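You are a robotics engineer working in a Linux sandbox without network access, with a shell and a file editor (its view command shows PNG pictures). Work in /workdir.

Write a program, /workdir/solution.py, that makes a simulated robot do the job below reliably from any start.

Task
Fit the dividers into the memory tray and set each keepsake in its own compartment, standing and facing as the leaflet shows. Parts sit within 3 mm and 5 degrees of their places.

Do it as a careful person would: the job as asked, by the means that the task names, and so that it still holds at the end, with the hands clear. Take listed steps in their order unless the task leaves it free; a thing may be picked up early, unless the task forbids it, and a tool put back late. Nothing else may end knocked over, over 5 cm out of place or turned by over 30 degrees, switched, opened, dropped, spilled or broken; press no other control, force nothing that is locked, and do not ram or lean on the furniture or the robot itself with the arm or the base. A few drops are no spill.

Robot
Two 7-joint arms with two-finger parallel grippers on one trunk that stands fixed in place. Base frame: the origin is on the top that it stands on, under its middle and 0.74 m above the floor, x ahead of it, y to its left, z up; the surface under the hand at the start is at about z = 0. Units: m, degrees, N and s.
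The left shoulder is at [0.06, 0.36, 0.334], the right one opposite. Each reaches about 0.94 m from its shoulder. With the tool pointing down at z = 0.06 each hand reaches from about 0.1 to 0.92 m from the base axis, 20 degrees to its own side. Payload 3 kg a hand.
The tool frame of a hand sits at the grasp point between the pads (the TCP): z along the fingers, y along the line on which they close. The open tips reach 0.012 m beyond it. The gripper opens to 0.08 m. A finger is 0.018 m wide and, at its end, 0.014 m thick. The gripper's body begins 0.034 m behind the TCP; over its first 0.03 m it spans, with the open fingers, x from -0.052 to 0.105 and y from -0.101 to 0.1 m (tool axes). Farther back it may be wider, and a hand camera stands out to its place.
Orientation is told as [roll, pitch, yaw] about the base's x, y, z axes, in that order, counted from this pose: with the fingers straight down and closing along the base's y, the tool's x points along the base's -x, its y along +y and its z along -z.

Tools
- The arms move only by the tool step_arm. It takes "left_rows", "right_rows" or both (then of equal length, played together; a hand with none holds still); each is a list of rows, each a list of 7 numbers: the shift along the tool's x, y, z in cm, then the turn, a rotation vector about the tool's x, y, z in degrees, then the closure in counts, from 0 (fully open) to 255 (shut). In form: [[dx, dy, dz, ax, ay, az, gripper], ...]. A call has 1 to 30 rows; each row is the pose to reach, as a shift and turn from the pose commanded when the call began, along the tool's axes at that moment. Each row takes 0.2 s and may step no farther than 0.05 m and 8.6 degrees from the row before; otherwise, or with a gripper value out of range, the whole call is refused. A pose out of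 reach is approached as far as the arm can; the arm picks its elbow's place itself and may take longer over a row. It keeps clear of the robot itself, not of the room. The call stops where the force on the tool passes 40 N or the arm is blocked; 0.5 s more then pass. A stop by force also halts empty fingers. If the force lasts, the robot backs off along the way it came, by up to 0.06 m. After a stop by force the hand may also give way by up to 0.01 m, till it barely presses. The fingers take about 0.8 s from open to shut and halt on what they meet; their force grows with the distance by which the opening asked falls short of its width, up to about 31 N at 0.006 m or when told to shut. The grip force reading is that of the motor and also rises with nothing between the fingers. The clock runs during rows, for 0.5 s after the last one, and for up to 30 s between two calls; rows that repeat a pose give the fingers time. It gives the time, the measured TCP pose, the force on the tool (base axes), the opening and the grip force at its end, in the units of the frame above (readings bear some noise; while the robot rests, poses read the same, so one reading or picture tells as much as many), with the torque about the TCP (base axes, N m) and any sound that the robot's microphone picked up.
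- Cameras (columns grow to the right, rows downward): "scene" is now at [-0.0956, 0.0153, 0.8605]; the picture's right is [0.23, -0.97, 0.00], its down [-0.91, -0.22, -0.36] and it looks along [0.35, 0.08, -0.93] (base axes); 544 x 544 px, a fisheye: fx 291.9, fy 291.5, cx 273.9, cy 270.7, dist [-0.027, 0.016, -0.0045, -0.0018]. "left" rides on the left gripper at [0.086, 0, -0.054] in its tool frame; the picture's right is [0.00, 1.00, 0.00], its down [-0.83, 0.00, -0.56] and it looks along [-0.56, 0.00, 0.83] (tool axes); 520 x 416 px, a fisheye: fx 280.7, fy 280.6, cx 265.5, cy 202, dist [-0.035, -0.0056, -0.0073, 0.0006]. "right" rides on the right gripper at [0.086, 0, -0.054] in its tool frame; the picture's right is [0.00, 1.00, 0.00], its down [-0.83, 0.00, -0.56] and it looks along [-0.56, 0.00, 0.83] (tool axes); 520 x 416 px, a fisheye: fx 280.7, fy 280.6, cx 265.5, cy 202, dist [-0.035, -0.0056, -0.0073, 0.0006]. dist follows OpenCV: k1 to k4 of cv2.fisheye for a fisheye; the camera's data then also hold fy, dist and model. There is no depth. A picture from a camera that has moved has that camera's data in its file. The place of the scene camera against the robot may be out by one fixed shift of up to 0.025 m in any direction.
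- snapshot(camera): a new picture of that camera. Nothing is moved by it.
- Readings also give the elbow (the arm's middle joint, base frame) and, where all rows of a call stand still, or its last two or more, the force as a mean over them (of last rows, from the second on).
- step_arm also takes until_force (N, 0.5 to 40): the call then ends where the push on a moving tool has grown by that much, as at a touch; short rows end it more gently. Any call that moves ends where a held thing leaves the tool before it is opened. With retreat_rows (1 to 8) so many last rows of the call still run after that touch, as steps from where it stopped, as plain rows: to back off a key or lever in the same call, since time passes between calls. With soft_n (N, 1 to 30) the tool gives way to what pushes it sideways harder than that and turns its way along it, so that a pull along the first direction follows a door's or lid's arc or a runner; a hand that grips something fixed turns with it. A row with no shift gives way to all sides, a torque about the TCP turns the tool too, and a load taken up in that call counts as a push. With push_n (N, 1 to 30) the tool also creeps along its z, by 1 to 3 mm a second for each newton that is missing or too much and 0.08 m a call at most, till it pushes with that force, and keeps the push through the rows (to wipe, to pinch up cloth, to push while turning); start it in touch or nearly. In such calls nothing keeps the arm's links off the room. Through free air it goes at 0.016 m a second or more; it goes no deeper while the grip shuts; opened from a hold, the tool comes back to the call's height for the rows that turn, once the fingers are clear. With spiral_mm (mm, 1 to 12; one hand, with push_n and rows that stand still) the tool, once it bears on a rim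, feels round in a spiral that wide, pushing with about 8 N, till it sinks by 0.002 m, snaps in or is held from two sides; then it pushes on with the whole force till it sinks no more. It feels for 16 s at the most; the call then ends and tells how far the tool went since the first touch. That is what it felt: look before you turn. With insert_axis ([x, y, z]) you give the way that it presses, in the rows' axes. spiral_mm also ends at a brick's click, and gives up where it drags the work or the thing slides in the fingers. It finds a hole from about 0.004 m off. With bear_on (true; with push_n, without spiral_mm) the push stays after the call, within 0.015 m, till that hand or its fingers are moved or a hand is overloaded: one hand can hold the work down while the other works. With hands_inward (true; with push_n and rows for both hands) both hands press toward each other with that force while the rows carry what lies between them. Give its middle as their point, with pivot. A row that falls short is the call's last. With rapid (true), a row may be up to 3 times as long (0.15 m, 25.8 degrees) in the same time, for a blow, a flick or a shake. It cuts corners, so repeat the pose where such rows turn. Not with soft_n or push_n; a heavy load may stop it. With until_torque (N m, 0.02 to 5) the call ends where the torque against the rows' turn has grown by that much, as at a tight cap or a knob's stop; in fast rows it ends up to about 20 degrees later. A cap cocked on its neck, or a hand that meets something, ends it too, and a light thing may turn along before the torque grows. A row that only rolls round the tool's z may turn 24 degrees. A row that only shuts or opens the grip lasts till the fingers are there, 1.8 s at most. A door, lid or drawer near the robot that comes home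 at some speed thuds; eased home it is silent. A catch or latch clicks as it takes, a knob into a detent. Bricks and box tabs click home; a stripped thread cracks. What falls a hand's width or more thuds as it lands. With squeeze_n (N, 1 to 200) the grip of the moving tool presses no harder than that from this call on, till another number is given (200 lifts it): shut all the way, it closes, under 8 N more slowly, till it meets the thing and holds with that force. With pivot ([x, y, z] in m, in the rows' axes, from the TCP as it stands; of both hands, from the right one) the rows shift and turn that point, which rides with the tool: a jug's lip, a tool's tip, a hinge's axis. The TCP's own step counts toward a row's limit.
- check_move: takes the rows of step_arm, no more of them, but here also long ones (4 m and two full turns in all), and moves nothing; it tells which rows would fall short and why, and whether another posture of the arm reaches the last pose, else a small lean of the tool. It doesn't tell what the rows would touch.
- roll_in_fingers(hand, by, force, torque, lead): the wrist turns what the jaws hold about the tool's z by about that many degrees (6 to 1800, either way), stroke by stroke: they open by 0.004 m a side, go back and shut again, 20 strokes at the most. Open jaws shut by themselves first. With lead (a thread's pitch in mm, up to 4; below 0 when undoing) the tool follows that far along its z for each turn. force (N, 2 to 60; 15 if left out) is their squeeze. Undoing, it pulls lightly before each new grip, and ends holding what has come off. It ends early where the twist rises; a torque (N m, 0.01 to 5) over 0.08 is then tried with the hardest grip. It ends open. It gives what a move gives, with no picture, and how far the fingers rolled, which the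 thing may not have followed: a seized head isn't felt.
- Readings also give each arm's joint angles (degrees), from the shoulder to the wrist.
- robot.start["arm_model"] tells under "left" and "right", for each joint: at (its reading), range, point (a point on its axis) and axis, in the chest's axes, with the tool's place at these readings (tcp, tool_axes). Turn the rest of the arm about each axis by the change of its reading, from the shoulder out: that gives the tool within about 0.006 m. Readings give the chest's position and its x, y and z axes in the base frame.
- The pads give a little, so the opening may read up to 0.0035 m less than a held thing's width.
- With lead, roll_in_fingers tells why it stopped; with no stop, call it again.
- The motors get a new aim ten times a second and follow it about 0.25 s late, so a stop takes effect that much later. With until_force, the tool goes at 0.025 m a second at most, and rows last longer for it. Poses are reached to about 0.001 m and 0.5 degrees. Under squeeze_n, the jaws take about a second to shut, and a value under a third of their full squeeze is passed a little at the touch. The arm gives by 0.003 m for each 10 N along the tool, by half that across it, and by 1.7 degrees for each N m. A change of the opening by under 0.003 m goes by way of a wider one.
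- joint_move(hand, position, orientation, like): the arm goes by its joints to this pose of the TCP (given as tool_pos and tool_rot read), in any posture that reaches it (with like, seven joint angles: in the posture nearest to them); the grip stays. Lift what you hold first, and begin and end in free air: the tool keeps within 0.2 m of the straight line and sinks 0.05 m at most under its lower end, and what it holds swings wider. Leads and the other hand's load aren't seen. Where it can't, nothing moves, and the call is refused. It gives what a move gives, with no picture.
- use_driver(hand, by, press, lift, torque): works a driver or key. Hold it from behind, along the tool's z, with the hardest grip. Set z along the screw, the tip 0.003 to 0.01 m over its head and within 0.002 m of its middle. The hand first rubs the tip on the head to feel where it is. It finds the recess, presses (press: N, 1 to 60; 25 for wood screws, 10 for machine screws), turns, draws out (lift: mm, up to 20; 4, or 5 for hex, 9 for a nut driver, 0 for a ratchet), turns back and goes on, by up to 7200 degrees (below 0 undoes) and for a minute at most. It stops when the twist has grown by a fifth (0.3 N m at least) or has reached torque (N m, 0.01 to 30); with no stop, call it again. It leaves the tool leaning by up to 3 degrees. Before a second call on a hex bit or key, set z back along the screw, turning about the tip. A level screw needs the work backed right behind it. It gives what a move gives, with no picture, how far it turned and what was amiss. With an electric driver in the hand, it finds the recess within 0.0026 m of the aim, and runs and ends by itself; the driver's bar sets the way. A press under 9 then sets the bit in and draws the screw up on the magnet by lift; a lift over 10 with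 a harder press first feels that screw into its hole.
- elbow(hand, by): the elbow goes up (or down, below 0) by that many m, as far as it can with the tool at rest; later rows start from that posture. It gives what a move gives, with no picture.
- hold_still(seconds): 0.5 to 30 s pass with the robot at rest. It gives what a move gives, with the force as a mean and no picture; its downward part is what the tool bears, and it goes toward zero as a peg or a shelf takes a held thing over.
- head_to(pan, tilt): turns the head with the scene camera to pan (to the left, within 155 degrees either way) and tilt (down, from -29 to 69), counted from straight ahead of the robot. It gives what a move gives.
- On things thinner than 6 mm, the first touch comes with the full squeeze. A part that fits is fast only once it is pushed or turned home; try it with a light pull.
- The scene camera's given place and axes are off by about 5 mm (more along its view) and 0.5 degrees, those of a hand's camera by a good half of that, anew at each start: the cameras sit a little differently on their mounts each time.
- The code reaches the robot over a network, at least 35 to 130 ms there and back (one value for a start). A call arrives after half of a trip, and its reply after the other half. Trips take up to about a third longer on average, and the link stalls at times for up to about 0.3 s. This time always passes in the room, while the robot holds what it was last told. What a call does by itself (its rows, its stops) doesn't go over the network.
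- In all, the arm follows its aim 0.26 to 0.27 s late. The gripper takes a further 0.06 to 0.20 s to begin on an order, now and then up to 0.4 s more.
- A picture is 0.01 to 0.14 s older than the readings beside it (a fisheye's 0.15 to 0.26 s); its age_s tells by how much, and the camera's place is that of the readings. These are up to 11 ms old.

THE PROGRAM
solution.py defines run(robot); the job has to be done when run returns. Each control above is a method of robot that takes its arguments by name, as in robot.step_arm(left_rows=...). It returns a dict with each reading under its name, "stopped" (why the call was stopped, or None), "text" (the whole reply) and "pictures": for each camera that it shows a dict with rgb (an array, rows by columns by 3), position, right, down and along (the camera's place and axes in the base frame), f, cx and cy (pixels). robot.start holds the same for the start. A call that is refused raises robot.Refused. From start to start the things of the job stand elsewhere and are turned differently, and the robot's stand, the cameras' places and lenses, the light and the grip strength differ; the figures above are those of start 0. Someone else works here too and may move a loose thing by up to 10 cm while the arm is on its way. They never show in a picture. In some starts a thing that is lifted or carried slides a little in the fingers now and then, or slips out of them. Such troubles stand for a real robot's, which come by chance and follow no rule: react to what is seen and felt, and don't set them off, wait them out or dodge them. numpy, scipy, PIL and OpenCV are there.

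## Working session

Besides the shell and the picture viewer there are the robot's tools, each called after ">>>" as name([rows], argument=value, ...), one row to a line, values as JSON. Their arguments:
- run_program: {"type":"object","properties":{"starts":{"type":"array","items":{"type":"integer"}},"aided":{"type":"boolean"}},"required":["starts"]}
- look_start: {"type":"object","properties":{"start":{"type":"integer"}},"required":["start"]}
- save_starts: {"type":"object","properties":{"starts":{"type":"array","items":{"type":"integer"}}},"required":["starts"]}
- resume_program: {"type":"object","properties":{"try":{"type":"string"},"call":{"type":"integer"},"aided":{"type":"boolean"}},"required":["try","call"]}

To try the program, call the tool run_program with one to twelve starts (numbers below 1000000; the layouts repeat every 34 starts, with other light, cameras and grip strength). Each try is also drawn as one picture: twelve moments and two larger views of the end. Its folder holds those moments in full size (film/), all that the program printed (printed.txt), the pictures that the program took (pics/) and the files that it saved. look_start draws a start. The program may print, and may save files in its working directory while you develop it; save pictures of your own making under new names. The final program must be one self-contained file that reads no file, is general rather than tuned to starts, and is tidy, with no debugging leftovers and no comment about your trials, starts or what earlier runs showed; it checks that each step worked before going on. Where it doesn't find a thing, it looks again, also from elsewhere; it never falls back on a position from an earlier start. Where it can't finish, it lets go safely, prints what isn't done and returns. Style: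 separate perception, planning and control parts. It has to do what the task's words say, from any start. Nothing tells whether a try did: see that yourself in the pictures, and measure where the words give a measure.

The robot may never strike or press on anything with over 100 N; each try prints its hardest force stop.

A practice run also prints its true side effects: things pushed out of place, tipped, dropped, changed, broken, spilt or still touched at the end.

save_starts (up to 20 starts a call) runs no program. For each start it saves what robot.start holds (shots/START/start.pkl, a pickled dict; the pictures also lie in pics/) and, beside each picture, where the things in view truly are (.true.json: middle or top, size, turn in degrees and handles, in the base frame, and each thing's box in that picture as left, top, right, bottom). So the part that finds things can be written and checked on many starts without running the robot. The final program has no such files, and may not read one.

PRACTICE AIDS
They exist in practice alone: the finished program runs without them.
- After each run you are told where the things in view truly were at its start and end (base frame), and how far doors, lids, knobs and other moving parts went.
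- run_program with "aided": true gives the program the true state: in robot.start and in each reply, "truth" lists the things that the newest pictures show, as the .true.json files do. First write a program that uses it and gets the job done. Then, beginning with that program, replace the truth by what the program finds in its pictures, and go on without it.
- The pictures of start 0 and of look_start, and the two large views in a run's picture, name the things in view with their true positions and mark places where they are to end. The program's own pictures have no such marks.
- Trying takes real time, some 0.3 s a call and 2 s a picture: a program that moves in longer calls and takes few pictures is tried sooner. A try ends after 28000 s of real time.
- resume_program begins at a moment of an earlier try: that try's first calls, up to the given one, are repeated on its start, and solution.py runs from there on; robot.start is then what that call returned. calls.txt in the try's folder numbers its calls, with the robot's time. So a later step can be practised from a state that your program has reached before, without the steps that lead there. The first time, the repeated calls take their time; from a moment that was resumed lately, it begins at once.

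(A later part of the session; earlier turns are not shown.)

```bash
cd /workdir && cat src/d_planning.py
```

```text
# ======================================================================================
# Planning
# ======================================================================================

HOVER = 0.075       # over a grip or a place: the hand's camera has it in the middle of its picture
HEADROOM = 0.06     # all that lies on the table is lower than this
WALL_GAP = np.array([0.0, 0.14])   # walls may stand this near to the mat, behind it and at its sides
BODY_GAP = 0.035    # kept from the robot's own body, of which BODY_SLACK may be given up at a stop
BODY_SLACK = 0.025
WORK_CENTRE = np.array([0.35, 0.0, 0.0])
MEETING_POINT = np.array([0.45, 0.0, 0.25])   # where one hand passes a thing to the other
PICK_GAP, RELEASE_GAP = 0.008, 0.002   # between each open finger and the thing
NUDGE_OPENING = 0.008
CORNER_LEANS = (0, -15, 15, -19, -24, -29, 30, -35, 42, 50, 56)   # for reaching in beside the robot's body
NO_LOAD = np.zeros((0, 3))
JOINT_WEIGHT = np.array([1.5, 1.5, 1, 1, 0.7, 0.7, 0.3]) / 180


def other(hand):
    return HANDS[1 - HANDS.index(hand)]


def resting(hand, tool):
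    """The posture of an idle arm that leaves the most room for the other hand's tool at this pose."""
    x, y, _ = apply(MIRROR[hand], tool[:3, 3]) - SHOULDER
    return TURNED_IN if np.hypot(x, y) < 0.27 and y > x else PARKED


def effort(start, goal):
    return np.linalg.norm((goal - start) * JOINT_WEIGHT, axis=-1)


def distances(a, b):
    """From each point of one set to each of another."""
    squares = (a ** 2).sum(axis=-1)[..., None] + (b ** 2).sum(axis=-1)[..., None, :] - 2 * a @ np.swapaxes(b, -1, -2)
    return np.sqrt(squares.clip(0))


class Space:
    """The room that one arm has, with the other arm at rest and perhaps a load in either hand."""

    def __init__(self, scene, hand, other_joints=PARKED, load=NO_LOAD, other_load=NO_LOAD):
        self.scene, self.hand = scene, hand
        frames = link_frames(other(hand), other_joints)
        self.other, self.other_load = ball_centres(frames), apply(frames[-1], other_load)
        self.loaded = len(load) > 0
        self.points = np.vstack([(0, 0, TIP), load])
        self.radii = np.concatenate([BALL_RADIUS, np.full(len(self.points), 0.004)])
        self.links = np.concatenate([BALL_LINK, np.full(len(self.points), 6)])
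        self.gripper = np.arange(len(self.radii)) >= len(BALL_RADIUS) - GRIPPER_BALLS

    def gaps(self, joints, low=False):
        """Gaps to each kind of obstacle in each posture, that to the robot's body first.

        A low gripper is among the things on the table, where hand_gap checks it instead.
        """
        frames = link_frames(self.hand, joints)
        centres = np.concatenate([ball_centres(frames), carried(frames[-1], self.points)], axis=1)
        x, y, z = np.moveaxis(centres, -1, 0)
        near, far = self.scene.table.low - WALL_GAP, self.scene.table.high + WALL_GAP
        inner = self.links < 4
        own = distances(centres, centres[:, inner]) - self.radii[inner]
        own[:, self.links[:, None] - self.links[inner] < 3] = 1
        body = np.concatenate([distances(centres, self.other) - BALL_RADIUS, own[..., self.links[inner] < 2]], axis=-1)
        body[:, self.gripper[:, None] & (np.concatenate([BALL_LINK, BALL_LINK[BALL_LINK < 2]]) == 0)] = 1
        body[:, self.links < 4, len(BALL_LINK):] = 1
        body = body.min(axis=-1) - BODY_GAP
        fixed = [body, own.min(axis=-1), np.min([far[0] - x, far[1] - y, y - near[1]], axis=0),
                 distances(centres, self.other_load).min(axis=-1, initial=1) - 0.025]
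        loose = [z - HEADROOM, STAND.distance(centres) - 0.005]
        deep = (z - self.radii < HEADROOM) & ~self.gripper & (self.links > 1)
        if low and deep.any():
            loose[0][deep] = np.min([z[deep], *(solid.distance(apply(inverse(frame), centres[deep]))
                                                for solid, frame in self.scene.solids())], axis=0) - 0.005
        if self.scene.leaflet.pose is not None:
            loose.append(LEAFLET.distance(apply(inverse(self.scene.leaflet.pose), centres)) - 0.012)
        moving = self.links > 1
        gaps = [(gap - self.radii)[:, moving].min(axis=1) for gap in fixed]
        gaps += [(gap - self.radii)[:, moving & ~(self.gripper & low)].min(axis=1) for gap in loose]
        return np.array([*gaps, column_gap(frames[-1]), *([-frames[-1][:, 2, 2] - 0.4] * self.loaded)]).T

    def options(self, tool, low=False):
        """Clear postures for a pose of the tool, and how awkward each is."""
        joints = postures(self.hand, tool)
        room = np.minimum(joints - JOINT_LOW, JOINT_HIGH - joints)
        costs = (3 * np.exp(-room / 12).sum(axis=1) + (np.abs(joints[:, [2, 4]]) / 110).sum(axis=1) ** 2
                 + np.maximum(np.abs(joints[:, 0]) - 90, 0) / 45 + np.exp((35 - joints[:, 3]) / 12)
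                 + 0.7 * np.exp(-(joints[:, 5] / 12) ** 2)
                 + np.maximum(-link_frames(self.hand, joints)[WRIST_LINK, :, 0, 3] - 0.02, 0) / 0.01)
        best = np.argsort(costs)[:100:2]
        if not len(best):
            return joints, costs
        gaps = self.gaps(joints[best], low)
        clear = (gaps[:, 0] > -BODY_SLACK) & (gaps[:, 1:].min(axis=1) > 0)
        return joints[best][clear], costs[best][clear] + 1.2 * np.exp(-gaps[clear].min(axis=1) / 0.015)

    def hovering(self, hover, lows, low_costs):
        """The cost and the posture of hovering such that one of the low postures is near."""
        highs, high_costs = self.options(hover)
        change = np.abs(lows[:, None] - highs).max(axis=-1)
        costs = np.where(change < 40, (low_costs[:, None] + high_costs) / 2 + change / 60, np.inf).min(axis=0)
        return (costs.min(), highs[costs.argmin()]) if np.isfinite(costs).any() else (np.inf, None)

    def path(self, start, goal, seed=0):
        """Postures between which the joints can move evenly, from start to goal; None if there are none."""
        def gaps(joints):
            return np.column_stack([self.gaps(joints), wrist_gap(joints)])

        def free(a, b):
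            return np.all(gaps(np.linspace(a, b, 2 + int(np.abs(b - a).max() / 3))) >= least)

        least = np.minimum(gaps(np.array([start, goal])).min(axis=0), 0) - 1e-6
        if free(start, goal):
            return [goal]
        random = np.random.default_rng(seed)
        nodes = random.uniform([-150, -80, -60, 50, -30, -15, -200], [150, 60, 60, 165, 30, 15, 110], (560, 7))
        nodes[:, 5] += 180 - nodes[:, 1] - nodes[:, 3]
        nodes[:200] = np.linspace(start, goal, 200) + random.normal(0, 16, (200, 7))
        nodes[200:260] = np.repeat([start, goal], 30, axis=0) + random.normal(0, 8, (60, 7))
        for end, rise, inward in product((start, goal), (0.06, 0.14, 0.22), (0, 0.1)):
            tool = tool_at(self.hand, end)
            above = postures(self.hand, raised(pose(inward * unit(WORK_CENTRE - tool[:3, 3]) * [1, 1, 0]) @ tool, rise))
            nodes = np.vstack([nodes, above[np.argsort(effort(end, above))[:12:4]]])
        nodes = nodes[np.all((nodes > JOINT_LOW + 8) & (nodes < JOINT_HIGH - 8), axis=1)]
        nodes = np.vstack([start, goal, nodes[gaps(nodes).min(axis=1) > 0.005]])
        lengths = effort(nodes[:, None], nodes) ** 1.3 + 0.15
        known_free = set()
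        for _ in range(600):
            distance, previous = dijkstra(lengths, indices=1, return_predecessors=True)
            if np.isinf(distance[0]):
                break
            route = [0]
            while route[-1] != 1:
                route.append(previous[route[-1]])
            for edge in zip(route, route[1:]):
                if edge not in known_free and not free(*nodes[list(edge)]):
                    lengths[edge] = lengths[edge[::-1]] = 0
                    break
                known_free.add(edge)
            else:
                return list(nodes[route[1:]])
        return None


def gap_between(pieces, obstacles, enough=0.02):
    """The least gap between two lists of (solid, pose) pairs."""
    gap = enough
    for (piece, frame), (solid, place) in product(pieces, obstacles):
        if np.linalg.norm(frame[:3, 3] - place[:3, 3]) > piece.reach + solid.reach + gap:
            continue
        relative = inverse(place) @ frame
        corners = apply(relative, piece.corners)
        if np.all(corners.min(axis=0) < solid.high + gap) and np.all(corners.max(axis=0) > solid.low - gap):
            for body, points in ((solid, apply(relative, piece.edge_points)),
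                                 (piece, apply(inverse(relative), solid.edge_points))):
                close = np.all((points > body.low - gap) & (points < body.high + gap), axis=1)
                gap = body.distance(points[close]).min(initial=gap)
    return gap


def hand_gap(tool, opening, obstacles):
    """How far the fingers and the palm are from the table, the stand and (solid, pose) pairs."""
    pieces = [(PALM, tool), *((finger, tool @ pose((0, side * opening / 2, 0))) for side, finger in FINGERS.items())]
    lowest = min(apply(frame, piece.corners)[:, 2].min() for piece, frame in pieces)
    return gap_between(pieces, [*obstacles, (STAND, np.eye(4))], min(lowest, 0.02))


def hold_of(grip, lean=0):
    """The tool's pose in the frame of the thing that it holds."""
    centred = pose((-0.75 * TIP * np.sin(np.radians(lean)), 0, 0), turn("y", lean))
    return flat_pose(grip.x * MM, grip.y * MM, grip.angle, grip.tips * MM + TIP) @ DOWN @ centred


@dataclass
class Grasp:
    hold: np.ndarray    # the tool's pose in the frame of the part
    width: float
    cost: float = 0.0
    rest: np.ndarray = field(default_factory=lambda: np.eye(4))   # how the part is to lie at a spot on the table


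def known_grasps(part, leans):
    return [Grasp(hold_of(grip, lean), grip.width * MM, grip.cost + abs(lean) / 15)
            for grip, lean in product(part.grips, leans)]


def level_holds(part, point, heading, lean, depths):
    """Holds with the pads level, and the fingertips about so many mm under a point but clear of the table."""
    tool = flat_pose(*point[:2], heading, point[2]) @ hold_of(Grip(0, 0), lean)
    deepest = apply(tool, FINGERS[1].corners)[:, 2].min() - 2 * MM
    return [inverse(part.pose) @ raised(tool, -depth) for depth in np.unique(np.minimum(np.array(depths) * MM, deepest))]


def grounded(solid, frame):
    """The pose, shifted so that the solid lies on the table at the origin."""
    lowest = apply(frame, solid.corners)[:, 2].min(initial=frame[2, 3])
    return pose((*-apply(frame, solid.centre)[:2], -lowest)) @ frame


def pinch(points):
    """Where the pads meet points in the tool's frame, and how prone those are to squeeze out; None if they would."""
    x, y, z = points.T / MM
    under = (np.abs(x) < PAD_WIDTH / 2 - 1.5) & (np.abs(z) < TIP / MM - 2)
    beside = (np.abs(x) < PAD_WIDTH / 2 + 2) & (z < TIP / MM + 1.5)
    if under.sum() < 30:
        return None
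    low, high = y[under].min(), y[under].max()
    slope = max(low - y[beside].min(), y[beside].max() - high) / 3.5
    one, two = (points[under & (np.abs(y - side) < 0.5), ::2] / MM for side in (low, high))
    offset = np.maximum(one.min(axis=0) - two.max(axis=0), two.min(axis=0) - one.max(axis=0)).clip(0)
    skew = np.linalg.norm(offset) / (high - low + 1)
    twisted = min(np.ptp(0.985 * y[under] + side * 0.174 * across[under]) for across in (x, z) for side in (-1, 1))
    return (low * MM, high * MM, slope + skew + max(high - low - twisted, 0)) if slope < 0.5 and skew < 0.45 else None


def rough_grasps(part):
    """Grasps that will do to fetch a keepsake from however it lies, and to set it down as upright as can be."""
    solid, grasps = part.solid, []
    surface = np.vstack([solid.surface[0], solid.edge_points])
    x, y, _ = part.pose[:3, 2] if 6 < tilt_of(part.pose) < 174 else part.pose[:3, 0]
    headings = np.degrees(np.arctan2(y, x)) + np.arange(0, part.period if part.stands else 360, 15)
    for heading, slide, lean in product(headings, (0, -7, 7, -13, 13, -17, 17), CORNER_LEANS):
        point = part.centre + turn("z", heading)[:, 0] * slide * MM
        for hold in level_holds(part, point, heading, lean, (9, 5, 2, -1, -6)):
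            if met := pinch(apply(inverse(hold), surface)):
                low, high, flaw = met
                hold = hold @ pose((0, (low + high) / 2, 0))
                new_lean = np.clip(np.degrees(np.arctan2(hold[2, 0], -hold[2, 2])), min(CORNER_LEANS), max(CORNER_LEANS))
                rest = grounded(solid, DOWN @ pose(rotation=turn("y", new_lean)) @ inverse(hold))
                off_middle = np.linalg.norm(apply(inverse(hold), solid.centre)[::2] - (0, 0.004))
                cost = 3 * flaw + off_middle / 0.008 + max(abs(lean), abs(new_lean)) / 15 + max(tilt_of(rest) - 10, 0) / 4
                grasps.append(Grasp(hold, high - low, cost, rest))
    return grasps


def cross_grasps(divider):
    """Grasps across a fallen divider; those near an end leave the most of it for the other hand."""
    solid, frame, grasps = divider.solid, divider.pose, []
    level = flat_pose(0, 0, -yaw_of(frame)) @ frame
    width, rest = np.ptp(apply(level, solid.corners)[:, 1]), grounded(solid, level)
    for inset, side, spin, lean in product(np.arange(0.012, solid.high[0], 0.014), (-1, 1), (0, 180), (0, -15, 20)):
        point = apply(frame, solid.centre + (side * (solid.high[0] - inset), 0, 0))
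        for hold in level_holds(divider, point, yaw_of(frame) + spin, lean, (6, 3, 0)):
            depth = point[2] - apply(frame @ hold, (0, 0, TIP))[2]
            facing_in = side * hold[0, 0] < 0
            grasps.append(Grasp(hold, width, inset / 0.03 + abs(lean) / 8 + 2 * facing_in - depth / 0.002, rest))
    return grasps


def roll_of(hold):
    """By how much the tool is rolled about a divider's length, from standing over its upper edge."""
    return np.degrees(np.arctan2(-hold[1, 2], -hold[2, 2]))


def load_of(solid, held):
    """Points that outline a held solid, in the tool's frame."""
    return apply(held, np.vstack([solid.corners[::max(len(solid.corners) // 8, 1)],
                                  np.linspace(solid.low, solid.high, 9)]))


def viewpoint(point, distance, yaw, lean=0):
    """A pose of the tool from which its camera looks at a point."""
    axes = turn("z", yaw) @ DOWN[:3, :3] @ turn("y", lean)
    return pose(point - axes @ (CAMERA_PLACE + distance * CAMERA_AXIS), axes)


@dataclass
class Stop:
    """One end of a transfer: the thing's pose there, and the tool's pose and posture over it."""
    cost: float
    frame: np.ndarray
    hover: np.ndarray
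    joints: np.ndarray
    opening: float
    lift: float = 0.0         # how far over its place the thing is let go, for the fingers to have room
    idle: np.ndarray = None   # the other arm's posture meanwhile


@dataclass
class Transfer:
    cost: float
    part: Part
    hand: str
    grasp: Grasp
    pick: Stop
    place: Stop
    final: bool = True

    @property
    def hold(self):
        return self.grasp.hold


class Planner:
    """Chooses the hand, the grip and the postures for moving a part."""

    def __init__(self, scene):
        self.scene = scene
        self.refused = []   # (hand, tool pose) that have failed
        self.cleared = []   # the parts that have been put out of the way

    def forget(self):
        self.refused, self.cleared = [], []

    def is_refused(self, hand, tool):
        return any(hand == which and np.all(np.less(difference(tool, known), (0.006, 6)))
                   for which, known in self.refused)

    def _stop(self, part, hand, hold, frame, opening, room, lift=0.0):
        """The stop with the handiest hover from which the way down is clear, or None."""
        tool, obstacles = raised(frame @ hold, lift), self.scene.solids(part)
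        if self.is_refused(hand, tool):
            return None
        idle = resting(other(hand), tool)
        space = Space(self.scene, hand, idle, load_of(part.solid, inverse(hold)))
        lows = space.options(tool, low=True)
        if not len(lows[0]):
            return None
        gate = raised(frame @ hold, self.gate_height(part, frame, hold))
        back, inward = -tool[:3, 2] * [1, 1, 0], unit((WORK_CENTRE - tool[:3, 3]) * [1, 1, 0])
        for aside in (0, 0.04, 0.08):
            hover = pose(HOVER * back + aside * inward) @ raised(frame @ hold, HOVER)
            cost, joints = space.hovering(hover, *lows)
            if joints is not None and not self.is_refused(hand, hover):
                way = [pose(share * (hover - gate)[:3, 3]) @ gate for share in (0, 0.2, 0.4, 0.7)]
                least = min(min(hand_gap(step, opening, obstacles), self.load_gap(part, step @ inverse(hold)))
                            for step in way)
                if least > 1.5 * MM:
                    cost += aside / 0.06 + lift / 0.008
                    cost += 2 * np.exp(-min(room, least) / 0.003) + 3 * np.exp(-column_gap(tool) / 0.003)
                    return Stop(cost, frame, hover, joints, opening, lift, idle)
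        return None

    def load_gap(self, part, frame):
        return gap_between([(part.solid, frame)], [*self.scene.solids(part), (STAND, np.eye(4))], 0.01)

    def gate_height(self, part, frame, hold):
        """How far to rise straight up for the fingers to clear the thing, or the thing its surroundings."""
        heights = apply(frame, part.solid.corners)[:, 2]
        near = [apply(place, solid.corners)[:, 2].max() for solid, place in self.scene.solids(part)
                if gap_between([(part.solid, frame)], [(solid, place)], 0.005) < 0.005]
        return min(max(heights.max() - (frame @ hold)[2, 3] + TIP + 0.009,
                       max(near, default=0) - heights.min() + 0.008), HOVER)

    def pick_stop(self, part, hand, grasp, frame):
        tool, obstacles = frame @ grasp.hold, self.scene.solids(part)
        if column_gap(tool) < 0 or hand_gap(tool, grasp.width, obstacles) < 0.5 * MM:
            return None
        for gap in (PICK_GAP, PICK_GAP / 2, PICK_GAP / 3):
            opening = grasp.width + 2 * gap
            room = hand_gap(tool, opening, obstacles)
            if room > 1.5 * MM and hand_gap(tool, grasp.width + 6 * MM, [(part.solid, frame)]) > 1 * MM:
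                return self._stop(part, hand, grasp.hold, frame, opening, room * gap / PICK_GAP)
        return None

    def place_stop(self, part, hand, grasp, spot):
        frame, opening = spot @ grasp.rest, grasp.width + 2 * RELEASE_GAP
        lift, room = self.release_lift(part, frame @ grasp.hold, opening)
        return None if lift is None else self._stop(part, hand, grasp.hold, frame, opening, room + 0.002, lift)

    def best_place(self, part, hand, grasp, spots):
        stops = filter(None, (self.place_stop(part, hand, grasp, spot) for spot in spots))
        return min(stops, key=lambda stop: stop.cost, default=None)

    def release_lift(self, part, tool, opening, highest=0.022):
        """How far the tool must stay over a pose for the fingers to open there, and their room then."""
        lift, obstacles = 0.0, self.scene.solids(part)
        while lift < (0.001 if part.is_divider else highest):
            room = hand_gap(raised(tool, lift), opening, obstacles)
            if room > 1.0 * MM:
                return lift, room
            lift += max(1.05 * MM - room, 1.0 * MM)
        return None, 0.0

    def transfers(self, part, origin, spots, grasps, bound=np.inf):
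        """The best way to move the part from a pose to any of some spots, if it costs less than the bound."""
        best, patience = None, 30
        for grasp, hand in sorted(product(grasps, HANDS), key=lambda way: way[0].cost):
            if grasp.cost + 1.5 > bound or patience < 0:
                break
            picks = [stop for frame in (part.alike(origin) if tilt_of(origin) < 6 else [origin])
                     if (stop := self.pick_stop(part, hand, grasp, frame)) and grasp.cost + stop.cost < bound]
            places = [stop for spot in (spots if picks else ()) if (stop := self.place_stop(part, hand, grasp, spot))]
            patience -= bool(places)
            for pick, place in product(picks, places):
                cost = grasp.cost + pick.cost + place.cost + effort(pick.joints, place.joints)
                if cost < bound:
                    best, bound = Transfer(cost, part, hand, grasp, pick, place), cost
        return best

    def free_spots(self, part):
        """A few places on the table with room round them, the handiest first, each as a list of poses."""
        obstacles = [*self.scene.solids(part), (STAND, np.eye(4))]
        points = np.array(list(product(np.arange(0.14, 0.56, 0.04), np.arange(-0.4, 0.41, 0.04), [0.01])))
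        room = np.min([solid.distance(apply(inverse(frame), points)) for solid, frame in obstacles], axis=0)
        good = (room > 0.05) & self.scene.table.holds(points, part.solid.radius + 0.03)
        awkward = np.linalg.norm(points - WORK_CENTRE, axis=1) - 3 * np.minimum(room, part.solid.radius + 0.07)
        return [[frame for yaw in range(0, 360, 45)
                 if gap_between([(part.solid, frame := flat_pose(x, y, yaw))], obstacles) > 0.018]
                for x, y, _ in points[good][np.argsort(awkward[good])][:12:3]]

    def direct(self, part, origin):
        targets = part.alike(self.scene.target(part))
        upright = self.transfers(part, origin, targets, known_grasps(part, (0,)))
        if upright and upright.cost < 9:
            return upright
        return self.transfers(part, origin, targets, known_grasps(part, (-15, 15, -30, 30)),
                              upright.cost if upright else np.inf) or upright

    def staging(self, part, bound=np.inf):
        """A transfer to a free spot: from there the part can go straight to its place, or at least lies better."""
        for rough in (False,) * int(part.stands) + (True,) * (not part.is_divider):
            grasps = rough_grasps(part) if rough else known_grasps(part, CORNER_LEANS)
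            for spots in filter(None, self.free_spots(part)):
                move = self.transfers(part, part.pose, spots, grasps, bound)
                if move is None:
                    break
                if not part.stands or self.direct(part, move.place.frame):
                    return replace(move, final=False)
        return None

    def fetching(self, divider):
        """The best way to pick up a fallen divider. Where it can go shows only once it is in the hand."""
        best = None
        for grasp, hand in sorted(product(cross_grasps(divider), HANDS), key=lambda way: way[0].cost):
            if best and grasp.cost + 1 > best.cost:
                break
            stop = self.pick_stop(divider, hand, grasp, divider.pose)
            if stop and (best is None or grasp.cost + stop.cost < best.cost):
                best = Transfer(grasp.cost + stop.cost, divider, hand, grasp, stop, stop, final=False)
        return best

    def passing(self, divider, giver, hold):
        """The giver's posture and pose for holding a divider out, and the other hand's transfer of it from there."""
        taker, best, bound = other(giver), None, np.inf
        targets = divider.alike(self.scene.target(divider))
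        fits = [(grasp, stop) for grasp in known_grasps(divider, (0, -15, 15, -30, 30))
                if (stop := self.best_place(divider, taker, grasp, targets))]
        for yaw in range(0, 360, 30):
            station = pose(MEETING_POINT, turn("z", yaw) @ turn("x", roll_of(hold) / 2)) @ pose(-divider.solid.centre)
            giving, offered, joints = self.handiest(giver, [station @ hold], PARKED)
            for (grasp, place), frame in product(fits, divider.alike(station)):
                tool, cost = frame @ grasp.hold, giving + grasp.cost + place.cost
                if cost + 1 >= bound or self.is_refused(taker, tool) or difference(tool, offered)[0] < 0.06:
                    continue
                space, hover = Space(self.scene, taker, joints), tool @ pose((0, 0, -HOVER))
                lows = space.options(tool)
                taking, high = space.hovering(hover, *lows) if len(lows[0]) else (np.inf, None)
                if cost + taking < bound:
                    bound, pick = cost + taking, Stop(taking, frame, hover, high, FULL_OPENING / 2)
                    best = joints, offered, Transfer(bound, divider, taker, grasp, pick, place)
        return best

    def next_move(self, part):
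        """A transfer of the part to its place, or else to a better spot, or else of a neighbour out of its way."""
        if part.stands:
            direct = self.direct(part, part.pose)
            if self.scene.in_compartment(part) or direct and (direct.cost < 15 or part.is_divider):
                return direct
            move = self.staging(part, direct.cost - 3 if direct else np.inf) or direct
        else:
            move = self.fetching(part) if part.is_divider else self.staging(part)
        neighbours = {np.linalg.norm(loose.centre - part.centre): loose for loose in self.scene.loose()
                      if loose not in (part, *self.cleared) and loose.pose is not None}
        for distance in sorted(neighbours):
            if move is None and distance < 0.14 + part.solid.radius:
                move = self.staging(neighbours[distance])
                self.cleared.append(neighbours[distance])
        return move

    def redirect(self, move, final):
        """The transfer with a new stop for the part in hand: at its place if final, else anywhere safe."""
        part = move.part
        for spots in [part.alike(self.scene.target(part))] if final else self.free_spots(part):
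            if stop := self.best_place(part, move.hand, move.grasp, spots):
                return replace(move, place=stop, final=final)
        return self.redirect(move, False) if final else replace(move, place=move.pick, final=False)

    def touching(self, part, x, opening, joints):
        """The hand, its hold and its stop for pressing on a part in the tray, so many mm from its middle."""
        ways, frame = [], flat_pose(*part.pose[:2, 3], yaw_of(part.pose), part.pose[2, 3])
        for lean in (0, -15, 15, -30, 30):
            for hand, angle in product(HANDS, range(0, 360, 45)):
                hold = hold_of(Grip(0, part.solid.high[2] / MM, angle, x), lean)
                room = hand_gap(frame @ hold, opening, self.scene.solids(part))
                if room > 3 * MM and (stop := self._stop(part, hand, hold, frame, opening, room)):
                    ways.append((stop.cost + abs(lean) / 10 + effort(joints[hand], stop.joints), hand, hold, stop))
            if ways and min(way[0] for way in ways) < 5:
                break
        return min(ways, key=lambda way: way[0])[1:] if ways else None

    def handiest(self, hand, tools, start):
        """The handiest of these poses of the tool with its posture, as (cost, pose, posture)."""
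        best = np.inf, None, None
        for tool in tools:
            joints, costs = Space(self.scene, hand).options(tool)
            if len(joints) and not self.is_refused(hand, tool):
                costs = costs + effort(start, joints)
                best = min(best, (costs.min(), tool, joints[costs.argmin()]), key=lambda option: option[0])
        return best
```

```bash
cd /workdir && cat dev/n.sh dev/s.sh; ls runs | tail -14; grep -n "boat" runs/031_start164/notes.txt | head -60
```

```text
#!/bin/bash
# n.sh RUN FROM TO
awk -F'[][]' -v a=$2 -v b=$3 '$2>=a && $2<=b' /workdir/runs/$1/notes.txt | grep -v "stop: stopped in row" | sed -E 's/ +/ /g; s/\[ /[/g; s/ \]/]/g' | cut -c1-130
#!/bin/sh
# setbacks of the runs with this prefix
for r in /workdir/runs/$1*; do echo "== $(basename $r)"; grep -E "^\[[0-9]+\] [a-z ]+: |travel|view:|nogauge|refused|nudge| False |stop:" $r/notes.txt | grep -v "changed by as much" | sed -E 's/^\[([0-9]+)\] +/\1 /' | cut -c1-${2:-130} | uniq -c -f1 | sed -E 's/^ +1 //; s/^ +([0-9]+) /(x\1) /' | head -${3:-14}; done
030_start178
030_start183
031_start157
031_start158
031_start159
031_start160
031_start161
031_start162
031_start163
031_start164
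031_start165
031_start166
031_start167
031_start168
177:[399] boat left 7.2 False 29 [ 3. -3. 19.] 29 29 0
178:[404]   see boat [  96.5 -234.3    0. ] 150.73 c2.3 v0.76 e0.51
179:[404] boat: it lies otherwise than was thought
180:[405] boat left 6.6 False 16 [ -0. -11.  29.] 24 24 0
181:[409]   see boat [ 100.7 -237.8    0. ] -59.3 c3.1 v0.82 e0.72
182:[409] boat: it lies otherwise than was thought
183:[409] boat left 7.4 False 29 [ 3. -3. 19.] 29 29 0
184:[413]   see boat [  98.6 -235.     0. ] -39.93 c2.5 v0.76 e0.43
185:[413] boat: it isn't where it was
187:[417]   locate boat [ 100.3 -238.    16. ] 119 tilt 0 c4.0 v1.00 e0.88 s-1.3 1
188:[417] boat left 7.4 False 29 [ 3. -3. 19.] 29 29 0
189:[420]   see boat [  97.1 -234.2   -0. ] 145.29 c2.5 v0.76 e0.44
190:[420] boat: it isn't where it was
192:[424]   locate boat [ 100.8 -238.1   16. ] -62 tilt 0 c3.9 v1.00 e0.86 s-1.3 1
193:[424] boat left 7.1 False 29 [ 3. -3. 19.] 29 29 0
194:[427]   see boat [  99.5 -236.4    0. ] -47.59 c2.7 v0.74 e0.42
195:[427] boat: it isn't where it was
197:[431]   locate boat [ 100.2 -238.    16. ] 119 tilt 0 c4.0 v1.00 e0.89 s-1.3 1
198:[431] boat left 7.5 False 29 [ 3. -3. 19.] 29 29 0
199:[434]   see boat [  96.9 -234.     0. ] 148.2 c2.4 v0.76 e0.45
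200:[434] boat: it isn't where it was
202:[438]   locate boat [ 100.6 -238.1   16. ] 119 tilt 0 c4.0 v1.00 e0.86 s-1.3 1
203:[438] boat left 7.3 False 29 [ 3. -3. 19.] 29 29 0
204:[441]   see boat [  98.7 -235.9    0. ] 135.15 c2.5 v0.74 e0.50
205:[441] boat: it isn't where it was
207:[445]   locate boat [ 100.7 -238.    16. ] 119 tilt 0 c4.0 v1.00 e0.87 s-1.3 1
208:[445] boat left 7.4 False 29 [ 3. -3. 19.] 29 29 0
209:[448]   see boat [ 100.6 -237.9    0. ] 127.34 c2.6 v0.72 e0.62
213:[468] boat right 3.6 True 12 [ 0.  0. 28.] 0 0 0
214:[475]   see boat [ 301.4 -120.7    0. ] 172.21 c4.0 v1.00 e0.84
215:[478]   see boat [ 301.7 -120.8   -0. ] 172.6 c3.9 v1.00 e0.75
226:[502]   error boat [ 1.6 -1.1  0. ] [0.  0.  1.5] 0.81 0.81
227:[502] boat right 1.9 True 12 [ 0.  0. 28.] 0 0 0
228:[504]   see boat [332.3 199.7  10. ] 92.1 c2.4 v0.98 e0.89
229:[507]   see boat [332.1 200.4  10. ] 91.18 c2.3 v0.96 e0.80
241:[528]   error boat [-1.9 -0.7  0. ] [ 0.   0.  -0.2] 0.82 0.82
341:[735]   error boat [-2.2 -0.7  0. ] [ 0.   0.  -0.5] 0.85 0.85
342:[735] boat right 1.8 True 12 [ 0.  0. 28.] 0 0 0
343:[738]   see boat [332.6 203.5  10. ] 89.06 c2.7 v1.00 e0.88
344:[741]   see boat [332.4 203.5  10. ] 89.71 c2.5 v0.99 e0.76
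356:[763]   error boat [-0.3 -0.8  0. ] [0. 0. 0.] 0.9 0.9
```

```bash
cd /workdir && cat dev/wrap.py; cat dev/mk_loc.py; ls dev; cat build.sh
```

```text
import pickle as _pk, time as _tm, traceback as _tb
np.set_printoptions(suppress=True, linewidth=200, precision=4)
_run = run
class _Rec:
    def __init__(s, r):
        s.t0 = _tm.time(); s._r = r; s.start = r.start; s.Refused = r.Refused; s.log = [("start", {}, dict(r.start))]; s.t = {}
    def __getattr__(s, n):
        def f(**k):
            t = _tm.time()
            if t - s.t0 > 2700: raise TimeoutError("dev limit")
            try:
                r = getattr(s._r, n)(**k)
            except s.Refused as e:
                s.log.append((n, k, "refused: " + str(e))); raise
            s.t[n] = s.t.get(n, 0) + _tm.time() - t
            s.log.append((n, k, dict(r))); return r
        return f
def run(robot):
    import builtins
    rec = _Rec(robot); t = _tm.time(); lines = []
    globals()["print"] = lambda *a: lines.append(f"[{len(rec.log) - 1}] " + " ".join(map(str, a)))
    look = Pilot.look
    def noted(job, name):
        view = look(job, name); sc = job.scene; c = view.camera
        rec.log[-1][2]["belief"] = dict(name=name, table=(sc.table.low, sc.table.high), camera=(c.mount_error.copy(), c.shift.copy(), c.tint.copy()),
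            poses=[t.pose for t in (sc.tray, sc.holder, sc.leaflet, *sc.parts)], fitted=[p.fitted for p in sc.parts])
        return view
    Pilot.look = noted
    try:
        _run(rec)
    except Exception:
        lines.append(_tb.format_exc()); builtins.print(lines[-1][-600:])
    _pk.dump(rec.log, open("rec.pkl", "wb")); open("notes.txt", "w").write("\n".join(lines) + "\n")
    builtins.print(lines[-1][-200:], "| real", round(_tm.time() - t), {k: round(v) for k, v in rec.t.items()})
"""collects the locate calls of runs into /tmp/loc/*.pkl"""
exec(open('/workdir/dev/load.py').read())
import re
os.makedirs('/tmp/loc',exist_ok=True)
for d in sorted(sum((glob.glob(f'/workdir/runs/{p}*') for p in sys.argv[1:]),[])):
    if not os.path.exists(d+'/rec.pkl'): continue
    lines=open(d+'/notes.txt').read().split('\n')
    if not any('locate' in l for l in lines): continue
    L=pickle.load(open(d+'/rec.pkl','rb')); S=snaps(L); first=None
    def pack(i):
        st={}
        for _,_,q in L[:i+1]:
            if isinstance(q,dict): st.update(q)
        st={k:v for k,v in st.items() if k not in('text','arm_model')}
        return [('snapshot',L[i][1],st)]
    for l in lines:
        m=re.match(r'\[(\d+)\]\s+suspects',l)
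        if m: first=int(m[1])
        m=re.match(r'\[(\d+)\]\s+locate ([a-z ]+) \[.* (\d)$',l)
        if m and first:
            i,n=int(m[1]),int(m[3]); idx=[first]+([s for s in S if s<=i][-(n-1):] if n>1 else [])
            pickle.dump((m[2],l,[pack(j) for j in idx]),open(f'/tmp/loc/{os.path.basename(d)}_{i:04d}.pkl','wb'))
    del L
c.py
cam.py
drops.py
e1.py
ed.py
kin0.py
load.py
loc0.pkl
loc1.pkl
mk_drops.py
mk_loc.py
mk_resume.py
n.sh
names.py
paint0.py
percep0.py
s.sh
src_v1
src_v2
src_v3
src_v4
src_v5
src_v6
src_v7
t1.py
t_bias.py
t_body.py
t_body2.py
t_bundle.py
t_cal.py
t_cam.py
t_cell.py
t_div.py
t_drop.py
t_err.py
t_exam.py
t_flip.py
t_flip2.py
t_furn.py
t_gap.py
t_hand.py
t_hang.py
t_ik.py
t_ins.py
t_jm.py
t_loc.py
t_loc2.py
t_look.py
t_moved.py
t_p8.py
t_paint.py
t_plan.py
t_probe.py
t_regrip.py
t_right.py
t_search.py
t_see.py
t_seq.py
t_shape.py
t_shape2.py
t_slide.py
t_slip.py
t_stat.py
t_surv.py
t_table.py
t_tol.py
t_top.py
t_tray.py
t_wall.py
truth_all.py
v.py
v1.py
wrap.py
x1.py
x10.py
x11.py
x12.py
x13.py
x14.py
x15.py
x16.py
x17.py
x18.py
x2.py
x3.py
x4.py
x5.py
x6.py
x7.py
x8.py
x9.py
xlib.py
#!/bin/sh
cd /workdir
if [ "$1" = final ]; then cat src/*.py | grep -v '# dbg$' > solution.py; else cat src/*.py dev/wrap.py $1 > solution.py; fi
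python -m py_compile solution.py
```

```bash
cd /workdir && cat src/e_control.py; sed -n 312,340p src/f_task.py
```

```text
# ======================================================================================
# Control
# ======================================================================================

class Setback(Exception):
    """A step didn't go as it should."""


class Stuck(Setback):
    """Trying the step again at once would change nothing."""


class Slipped(Setback):
    """What the hand held has left it."""


class Jammed(Setback):
    """What the hand holds doesn't come free of the tray."""


class TrayMoved(Setback):
    """The tray isn't where it was believed to be."""


class Bumped(Setback):
    """The arm has met something where it should have been free."""


JOINT_STRIDE = np.array([45, 35, 45, 45, 60, 60, 170])   # the most that one move by joints may cover
FINEST_SHIFT, FINEST_TURN = 1 * MM, 0.5                  # the steps in which the tool moves
SHUT = 255
EMPTY = 1.2 * MM   # shut fingers that are no wider hold nothing


class Arms:
    """Moves the robot and keeps its latest readings."""

    def __init__(self, robot):
        self.robot, self.readings = robot, dict(robot.start)
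        self.closure = dict.fromkeys(HANDS, 0)
        self.aim = {hand: self.tool(hand) for hand in HANDS}   # the pose that rows count from
        self.loads = {}                                        # the outline of what a hand holds, in its frame

    def call(self, control, **arguments):
        try:
            reply = getattr(self.robot, control)(**arguments)
        except self.robot.Refused as refusal:
            raise Setback(f"{control} was refused: {refusal}") from refusal
        self.readings.update(reply)
        return reply

    def time(self):
        return self.readings["t"]

    def tool(self, hand):
        axes = Rotation.from_euler("xyz", self.readings[f"{hand}_tool_rot"], degrees=True).as_matrix()
        return pose(self.readings[f"{hand}_tool_pos"], axes) @ DOWN

    def joints(self, hand):
        return np.array(self.readings[f"{hand}_joint angles"])

    def opening(self, hand):
        return self.readings[f"{hand}_grip_width"]

    def weight(self, hand):
        return -self.readings[f"{hand}_force"][2]

    def torque(self, hand):
        return np.array(self.readings[f"{hand}_moment"])

    def picture(self, camera):
        return self.call("snapshot", camera=camera)["pictures"][camera]

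    def wait(self, seconds):
        self.call("hold_still", seconds=seconds)

    def _moved(self, hand, reply, aim):
        """Notes where a move ended, and that the fingers still hold their load; tells whether it was stopped."""
        stopped = bool(reply["stopped"])
        if stopped: print("   stop:", reply["stopped"][:110])  # dbg
        if stopped and hand in self.loads:
            self.wait(0.5)
        self.aim[hand] = self.tool(hand) if stopped else aim
        if hand in self.loads and self.opening(hand) < EMPTY:
            del self.loads[hand]
            raise Slipped("it slipped out of the fingers")
        return stopped

    def _rows(self, hand, poses):
        shifts = [inverse(self.aim[hand]) @ frame for frame in poses]
        return {f"{hand}_rows": [[*map(float, shift[:3, 3] * 100), *map(float, rotation_vector(shift)),
                                  self.closure[hand]] for shift in shifts]}

    def line(self, hand, target, step=0.03):
        """Poses along the straight way to the target."""
        shift = inverse(self.aim[hand]) @ target
        vector = np.array([*shift[:3, 3], *np.radians(rotation_vector(shift))])
        distance, angle = difference(self.aim[hand], target)
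        count = int(np.clip(np.ceil(max(distance / step, angle / 7)), 1, 27))
        return [self.aim[hand] @ twist(vector * (k + 1) / count) for k in range(count)]

    def follow(self, hand, poses, **guards):
        """Goes through the poses; tells whether the tool was stopped on the way."""
        return self._moved(hand, self.call("step_arm", **self._rows(hand, poses), **guards), poses[-1])

    def move(self, hand, target, step=0.03, **guards):
        return self.follow(hand, self.line(hand, target, step), **guards)

    def glide(self, hand, target, step=0.03):
        """Goes straight to a pose in free air and comes to rest."""
        if self.follow(hand, [*self.line(hand, target, step), target, target]):
            raise Bumped("the hand was stopped in free air")

    def feel(self, hand, target, step, force):
        """Goes toward a pose till the tool meets something; a touch counts only if it is felt twice."""
        return all(self.move(hand, target, pace, until_force=force) for pace in (step, step / 2))

    def trim(self, hand, target, point=(0, 0, 0)):
        """Corrects the tool by whole steps, till a point of it is as near as can be to where the target has it."""
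        miss = inverse(self.tool(hand)) @ target
        angles = FINEST_TURN * np.round(rotation_vector(miss) / FINEST_TURN)
        rotation = Rotation.from_rotvec(angles, degrees=True).as_matrix()
        shift = FINEST_SHIFT * np.round((apply(miss, point) - rotation @ point) / FINEST_SHIFT)
        if np.linalg.norm(shift) > 0.012 or np.linalg.norm(angles) > 5:
            raise Setback("the hand didn't get where it was sent")
        if angles.any() or shift.any():
            self.glide(hand, self.aim[hand] @ pose(shift, rotation))
        self.aim[hand] = target

    def settle(self, hand, target, point=(0, 0, 0)):
        self.glide(hand, target)
        self.trim(hand, target, point)

    def can_reach(self, hand, target):
        reply = self.call("check_move", **self._rows(hand, self.line(hand, target)))
        return not any("fall short" in key for key in reply)

    def preset(self, hand, opening):
        """Sets the opening for the rows to come."""
        self.closure[hand] = int(round(SHUT * (1 - min(opening / FULL_OPENING, 1))))

    def release(self, hand, opening):
        self.loads.pop(hand, None)
        self.preset(hand, opening)
        self.follow(hand, [self.aim[hand]])

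    def grip(self, hand, width, tolerance, load):
        """Shuts the fingers; tells whether they hold something of about that width."""
        self.release(hand, 0)
        if self.opening(hand) > EMPTY and abs(self.opening(hand) - width) < tolerance:
            self.loads[hand] = load
        return hand in self.loads

    def _stride(self, hand, joints):
        """Goes to a posture that is near: by the joints, or by rows where the robot declines that."""
        tools = tool_at(hand, np.linspace(self.joints(hand), joints, 28)[1:])
        angles = Rotation.from_matrix((tools[-1] @ DOWN)[:3, :3]).as_euler("xyz", degrees=True)
        try:
            reply = self.call("joint_move", hand=hand, position=tools[-1][:3, 3].tolist(),
                              orientation=angles.tolist(), like=joints.tolist())
        except Setback:
            print("   joint_move refused", self.joints(hand), joints.round())  # dbg
            return self.follow(hand, tools)
        return self._moved(hand, reply, tools[-1])

    def travel(self, hand, path):
        """Goes through a list of postures."""
        for goal in path:
            start = self.joints(hand)
            strides = int(np.ceil(np.max((np.abs(goal - start) - 2) / JOINT_STRIDE)))
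            for joints in np.linspace(start, goal, strides + 1)[1:]:
                if self._stride(hand, joints):
                    raise Bumped(f"the {hand} arm met something on its way")
                if apart(hand, self.joints(hand), joints) > 0.04:
                    self.aim[hand] = self.tool(hand)
                    raise Setback(f"the {hand} arm didn't get where it was sent")


class Pilot:
    """Takes the arms about on planned paths, and gets views from the cameras."""

    def __init__(self, arms, scene, planner):
        self.arms, self.scene, self.planner = arms, scene, planner
        self.cameras = {name: Camera() for name in ("scene", *HANDS)}

    def look(self, name):
        picture = self.arms.picture(name)
        balls = body_balls({hand: self.arms.joints(hand) for hand in HANDS}, looking=name)
        hand = (self.arms.tool(name), self.arms.opening(name)) if name in HANDS else ()
        return View(picture, self.cameras[name], self.scene.table, balls, *hand)

    def travel(self, hand, joints):
        loads = [self.arms.loads.get(which, NO_LOAD) for which in (hand, other(hand))]
        for tries_left in (2, 1, 0):
            space = Space(self.scene, hand, self.arms.joints(other(hand)), *loads)
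            path = space.path(self.arms.joints(hand), joints, seed=tries_left)
            try:
                if path is None:
                    raise Setback(f"there is no clear way for the {hand} arm")
                return self.arms.travel(hand, path)
            except Setback as setback:
                print("   travel:", setback)  # dbg
                if isinstance(setback, (Slipped, Bumped)) or not tries_left:
                    raise

    def _is_at(self, hand, joints):
        return apart(hand, self.arms.joints(hand), joints) < 0.02

    def _has_room(self, hand, joints, idle):
        return Space(self.scene, hand, idle).gaps(joints[None])[0, 0] > 0.03

    def park(self, hand, joints=PARKED):
        """Takes an arm to a posture of rest; first the other one, if that is in the way."""
        if not self._is_at(hand, joints):
            if not self._has_room(other(hand), self.arms.joints(other(hand)), joints):
                self.travel(other(hand), PARKED)
            self.travel(hand, joints)

    def lower_first(self):
        return sorted(HANDS, key=lambda hand: self.arms.tool(hand)[2, 3])

    def _make_room(self, hand, joints, idle):
        """Takes the other arm out of the way of a posture, unless it rests out of the way already."""
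        if not (self._is_at(other(hand), TURNED_IN) and self._has_room(hand, joints, TURNED_IN)):
            self.park(other(hand), idle)

    def hover(self, hand, stop):
        self.go(hand, stop.joints, stop.hover, stop.idle)

    def go(self, hand, joints, tool, idle=PARKED):
        """Takes the tool to a pose, with an idle arm out of the way; a pose that fails isn't planned again."""
        try:
            if other(hand) not in self.arms.loads:
                self._make_room(hand, joints, idle)
            self.travel(hand, joints)
            self.arms.glide(hand, tool)
        except Setback as setback:
            if not isinstance(setback, Slipped):
                self.planner.refused.append((hand, tool))
            raise

    def rise(self, hand):
        """Draws the hand up from among the things on the table."""
        tool = self.arms.tool(hand)
        height = HEADROOM + 0.04 - tool[2, 3]
        if height > 0:
            self.arms.aim[hand] = tool
            self.arms.move(hand, raised(tool, height), 0.006, until_force=15)

    def overview(self):
        for hand in self.lower_first():
            self.park(hand)
        return self.look("scene")

    def view_of(self, point, distance, yaws, hands, leans=(0,)):
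        """A view of a point from the handiest of these hands and headings; None if there is none."""
        tools = [viewpoint(point, distance, yaw, lean) for yaw, lean in product(yaws, leans)]
        tools = [tool for tool in tools if self.scene.open_between(apply(tool, CAMERA_PLACE), point)]
        for _ in range(3):
            (cost, tool, joints), hand = min(((self.planner.handiest(hand, tools, self.arms.joints(hand)), hand)
                                              for hand in hands), key=lambda option: option[0][0])
            if cost > 7:
                break
            try:
                self.go(hand, joints, tool)
                return self.look(hand)
            except Setback as setback:
                print("   view:", setback)  # dbg
                if isinstance(setback, Bumped):
                    break
        return None
        return self.part.pose

    def _note_hold(self, frame):
        self.held = inverse(self.arms.tool(self.hand)) @ self._gripped_pose(frame)

    def _tool(self, heights, along=0.0, asides=(0.0, 0.0)):
        """The pose of the tool that has the two ends at these heights, and so far along and aside."""
        half = self.part.solid.high[0] / MM
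        ends = np.column_stack([(along - half, along + half), asides, heights]) * MM
        _, aside, up = np.degrees(unit(ends[1] - ends[0]))
        tilted = pose(ends.mean(axis=0), turn("z", aside) @ turn("y", -up))
        return self.scene.target(self.part) @ tilted @ inverse(self.held)

    def _height(self):
        """The height of the divider where it is held."""
        under_pads = inverse(self.held)[0, 3], 0, 0
        return apply(self.arms.tool(self.hand) @ self.held, under_pads)[2] / MM - FLOOR

    def _report(self, tag):  # dbg
        seat, half, arms, hand = self.scene.target(self.part), self.part.solid.high[0], self.arms, self.hand  # dbg
        ends = apply(inverse(seat) @ arms.tool(hand) @ self.held, [(-half, 0, 0), (half, 0, 0)]) - [(-half, 0, 0), (half, 0, 0)]  # dbg
        print("  ", tag, (ends * 1000).round(1).ravel(), (np.array(arms.readings[hand + "_force"]) @ seat[:3, :3]).round(1), (arms.torque(hand) @ seat[:3, :3]).round(2))  # dbg

    def _bears(self):
        """Whether the divider rests on something."""
        torque = self.arms.torque(self.hand) @ self.arms.tool(self.hand)[:3, 1]
        return abs(torque) > 0.13 or self.arms.weight(self.hand) < -4

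    def _level(self):
```

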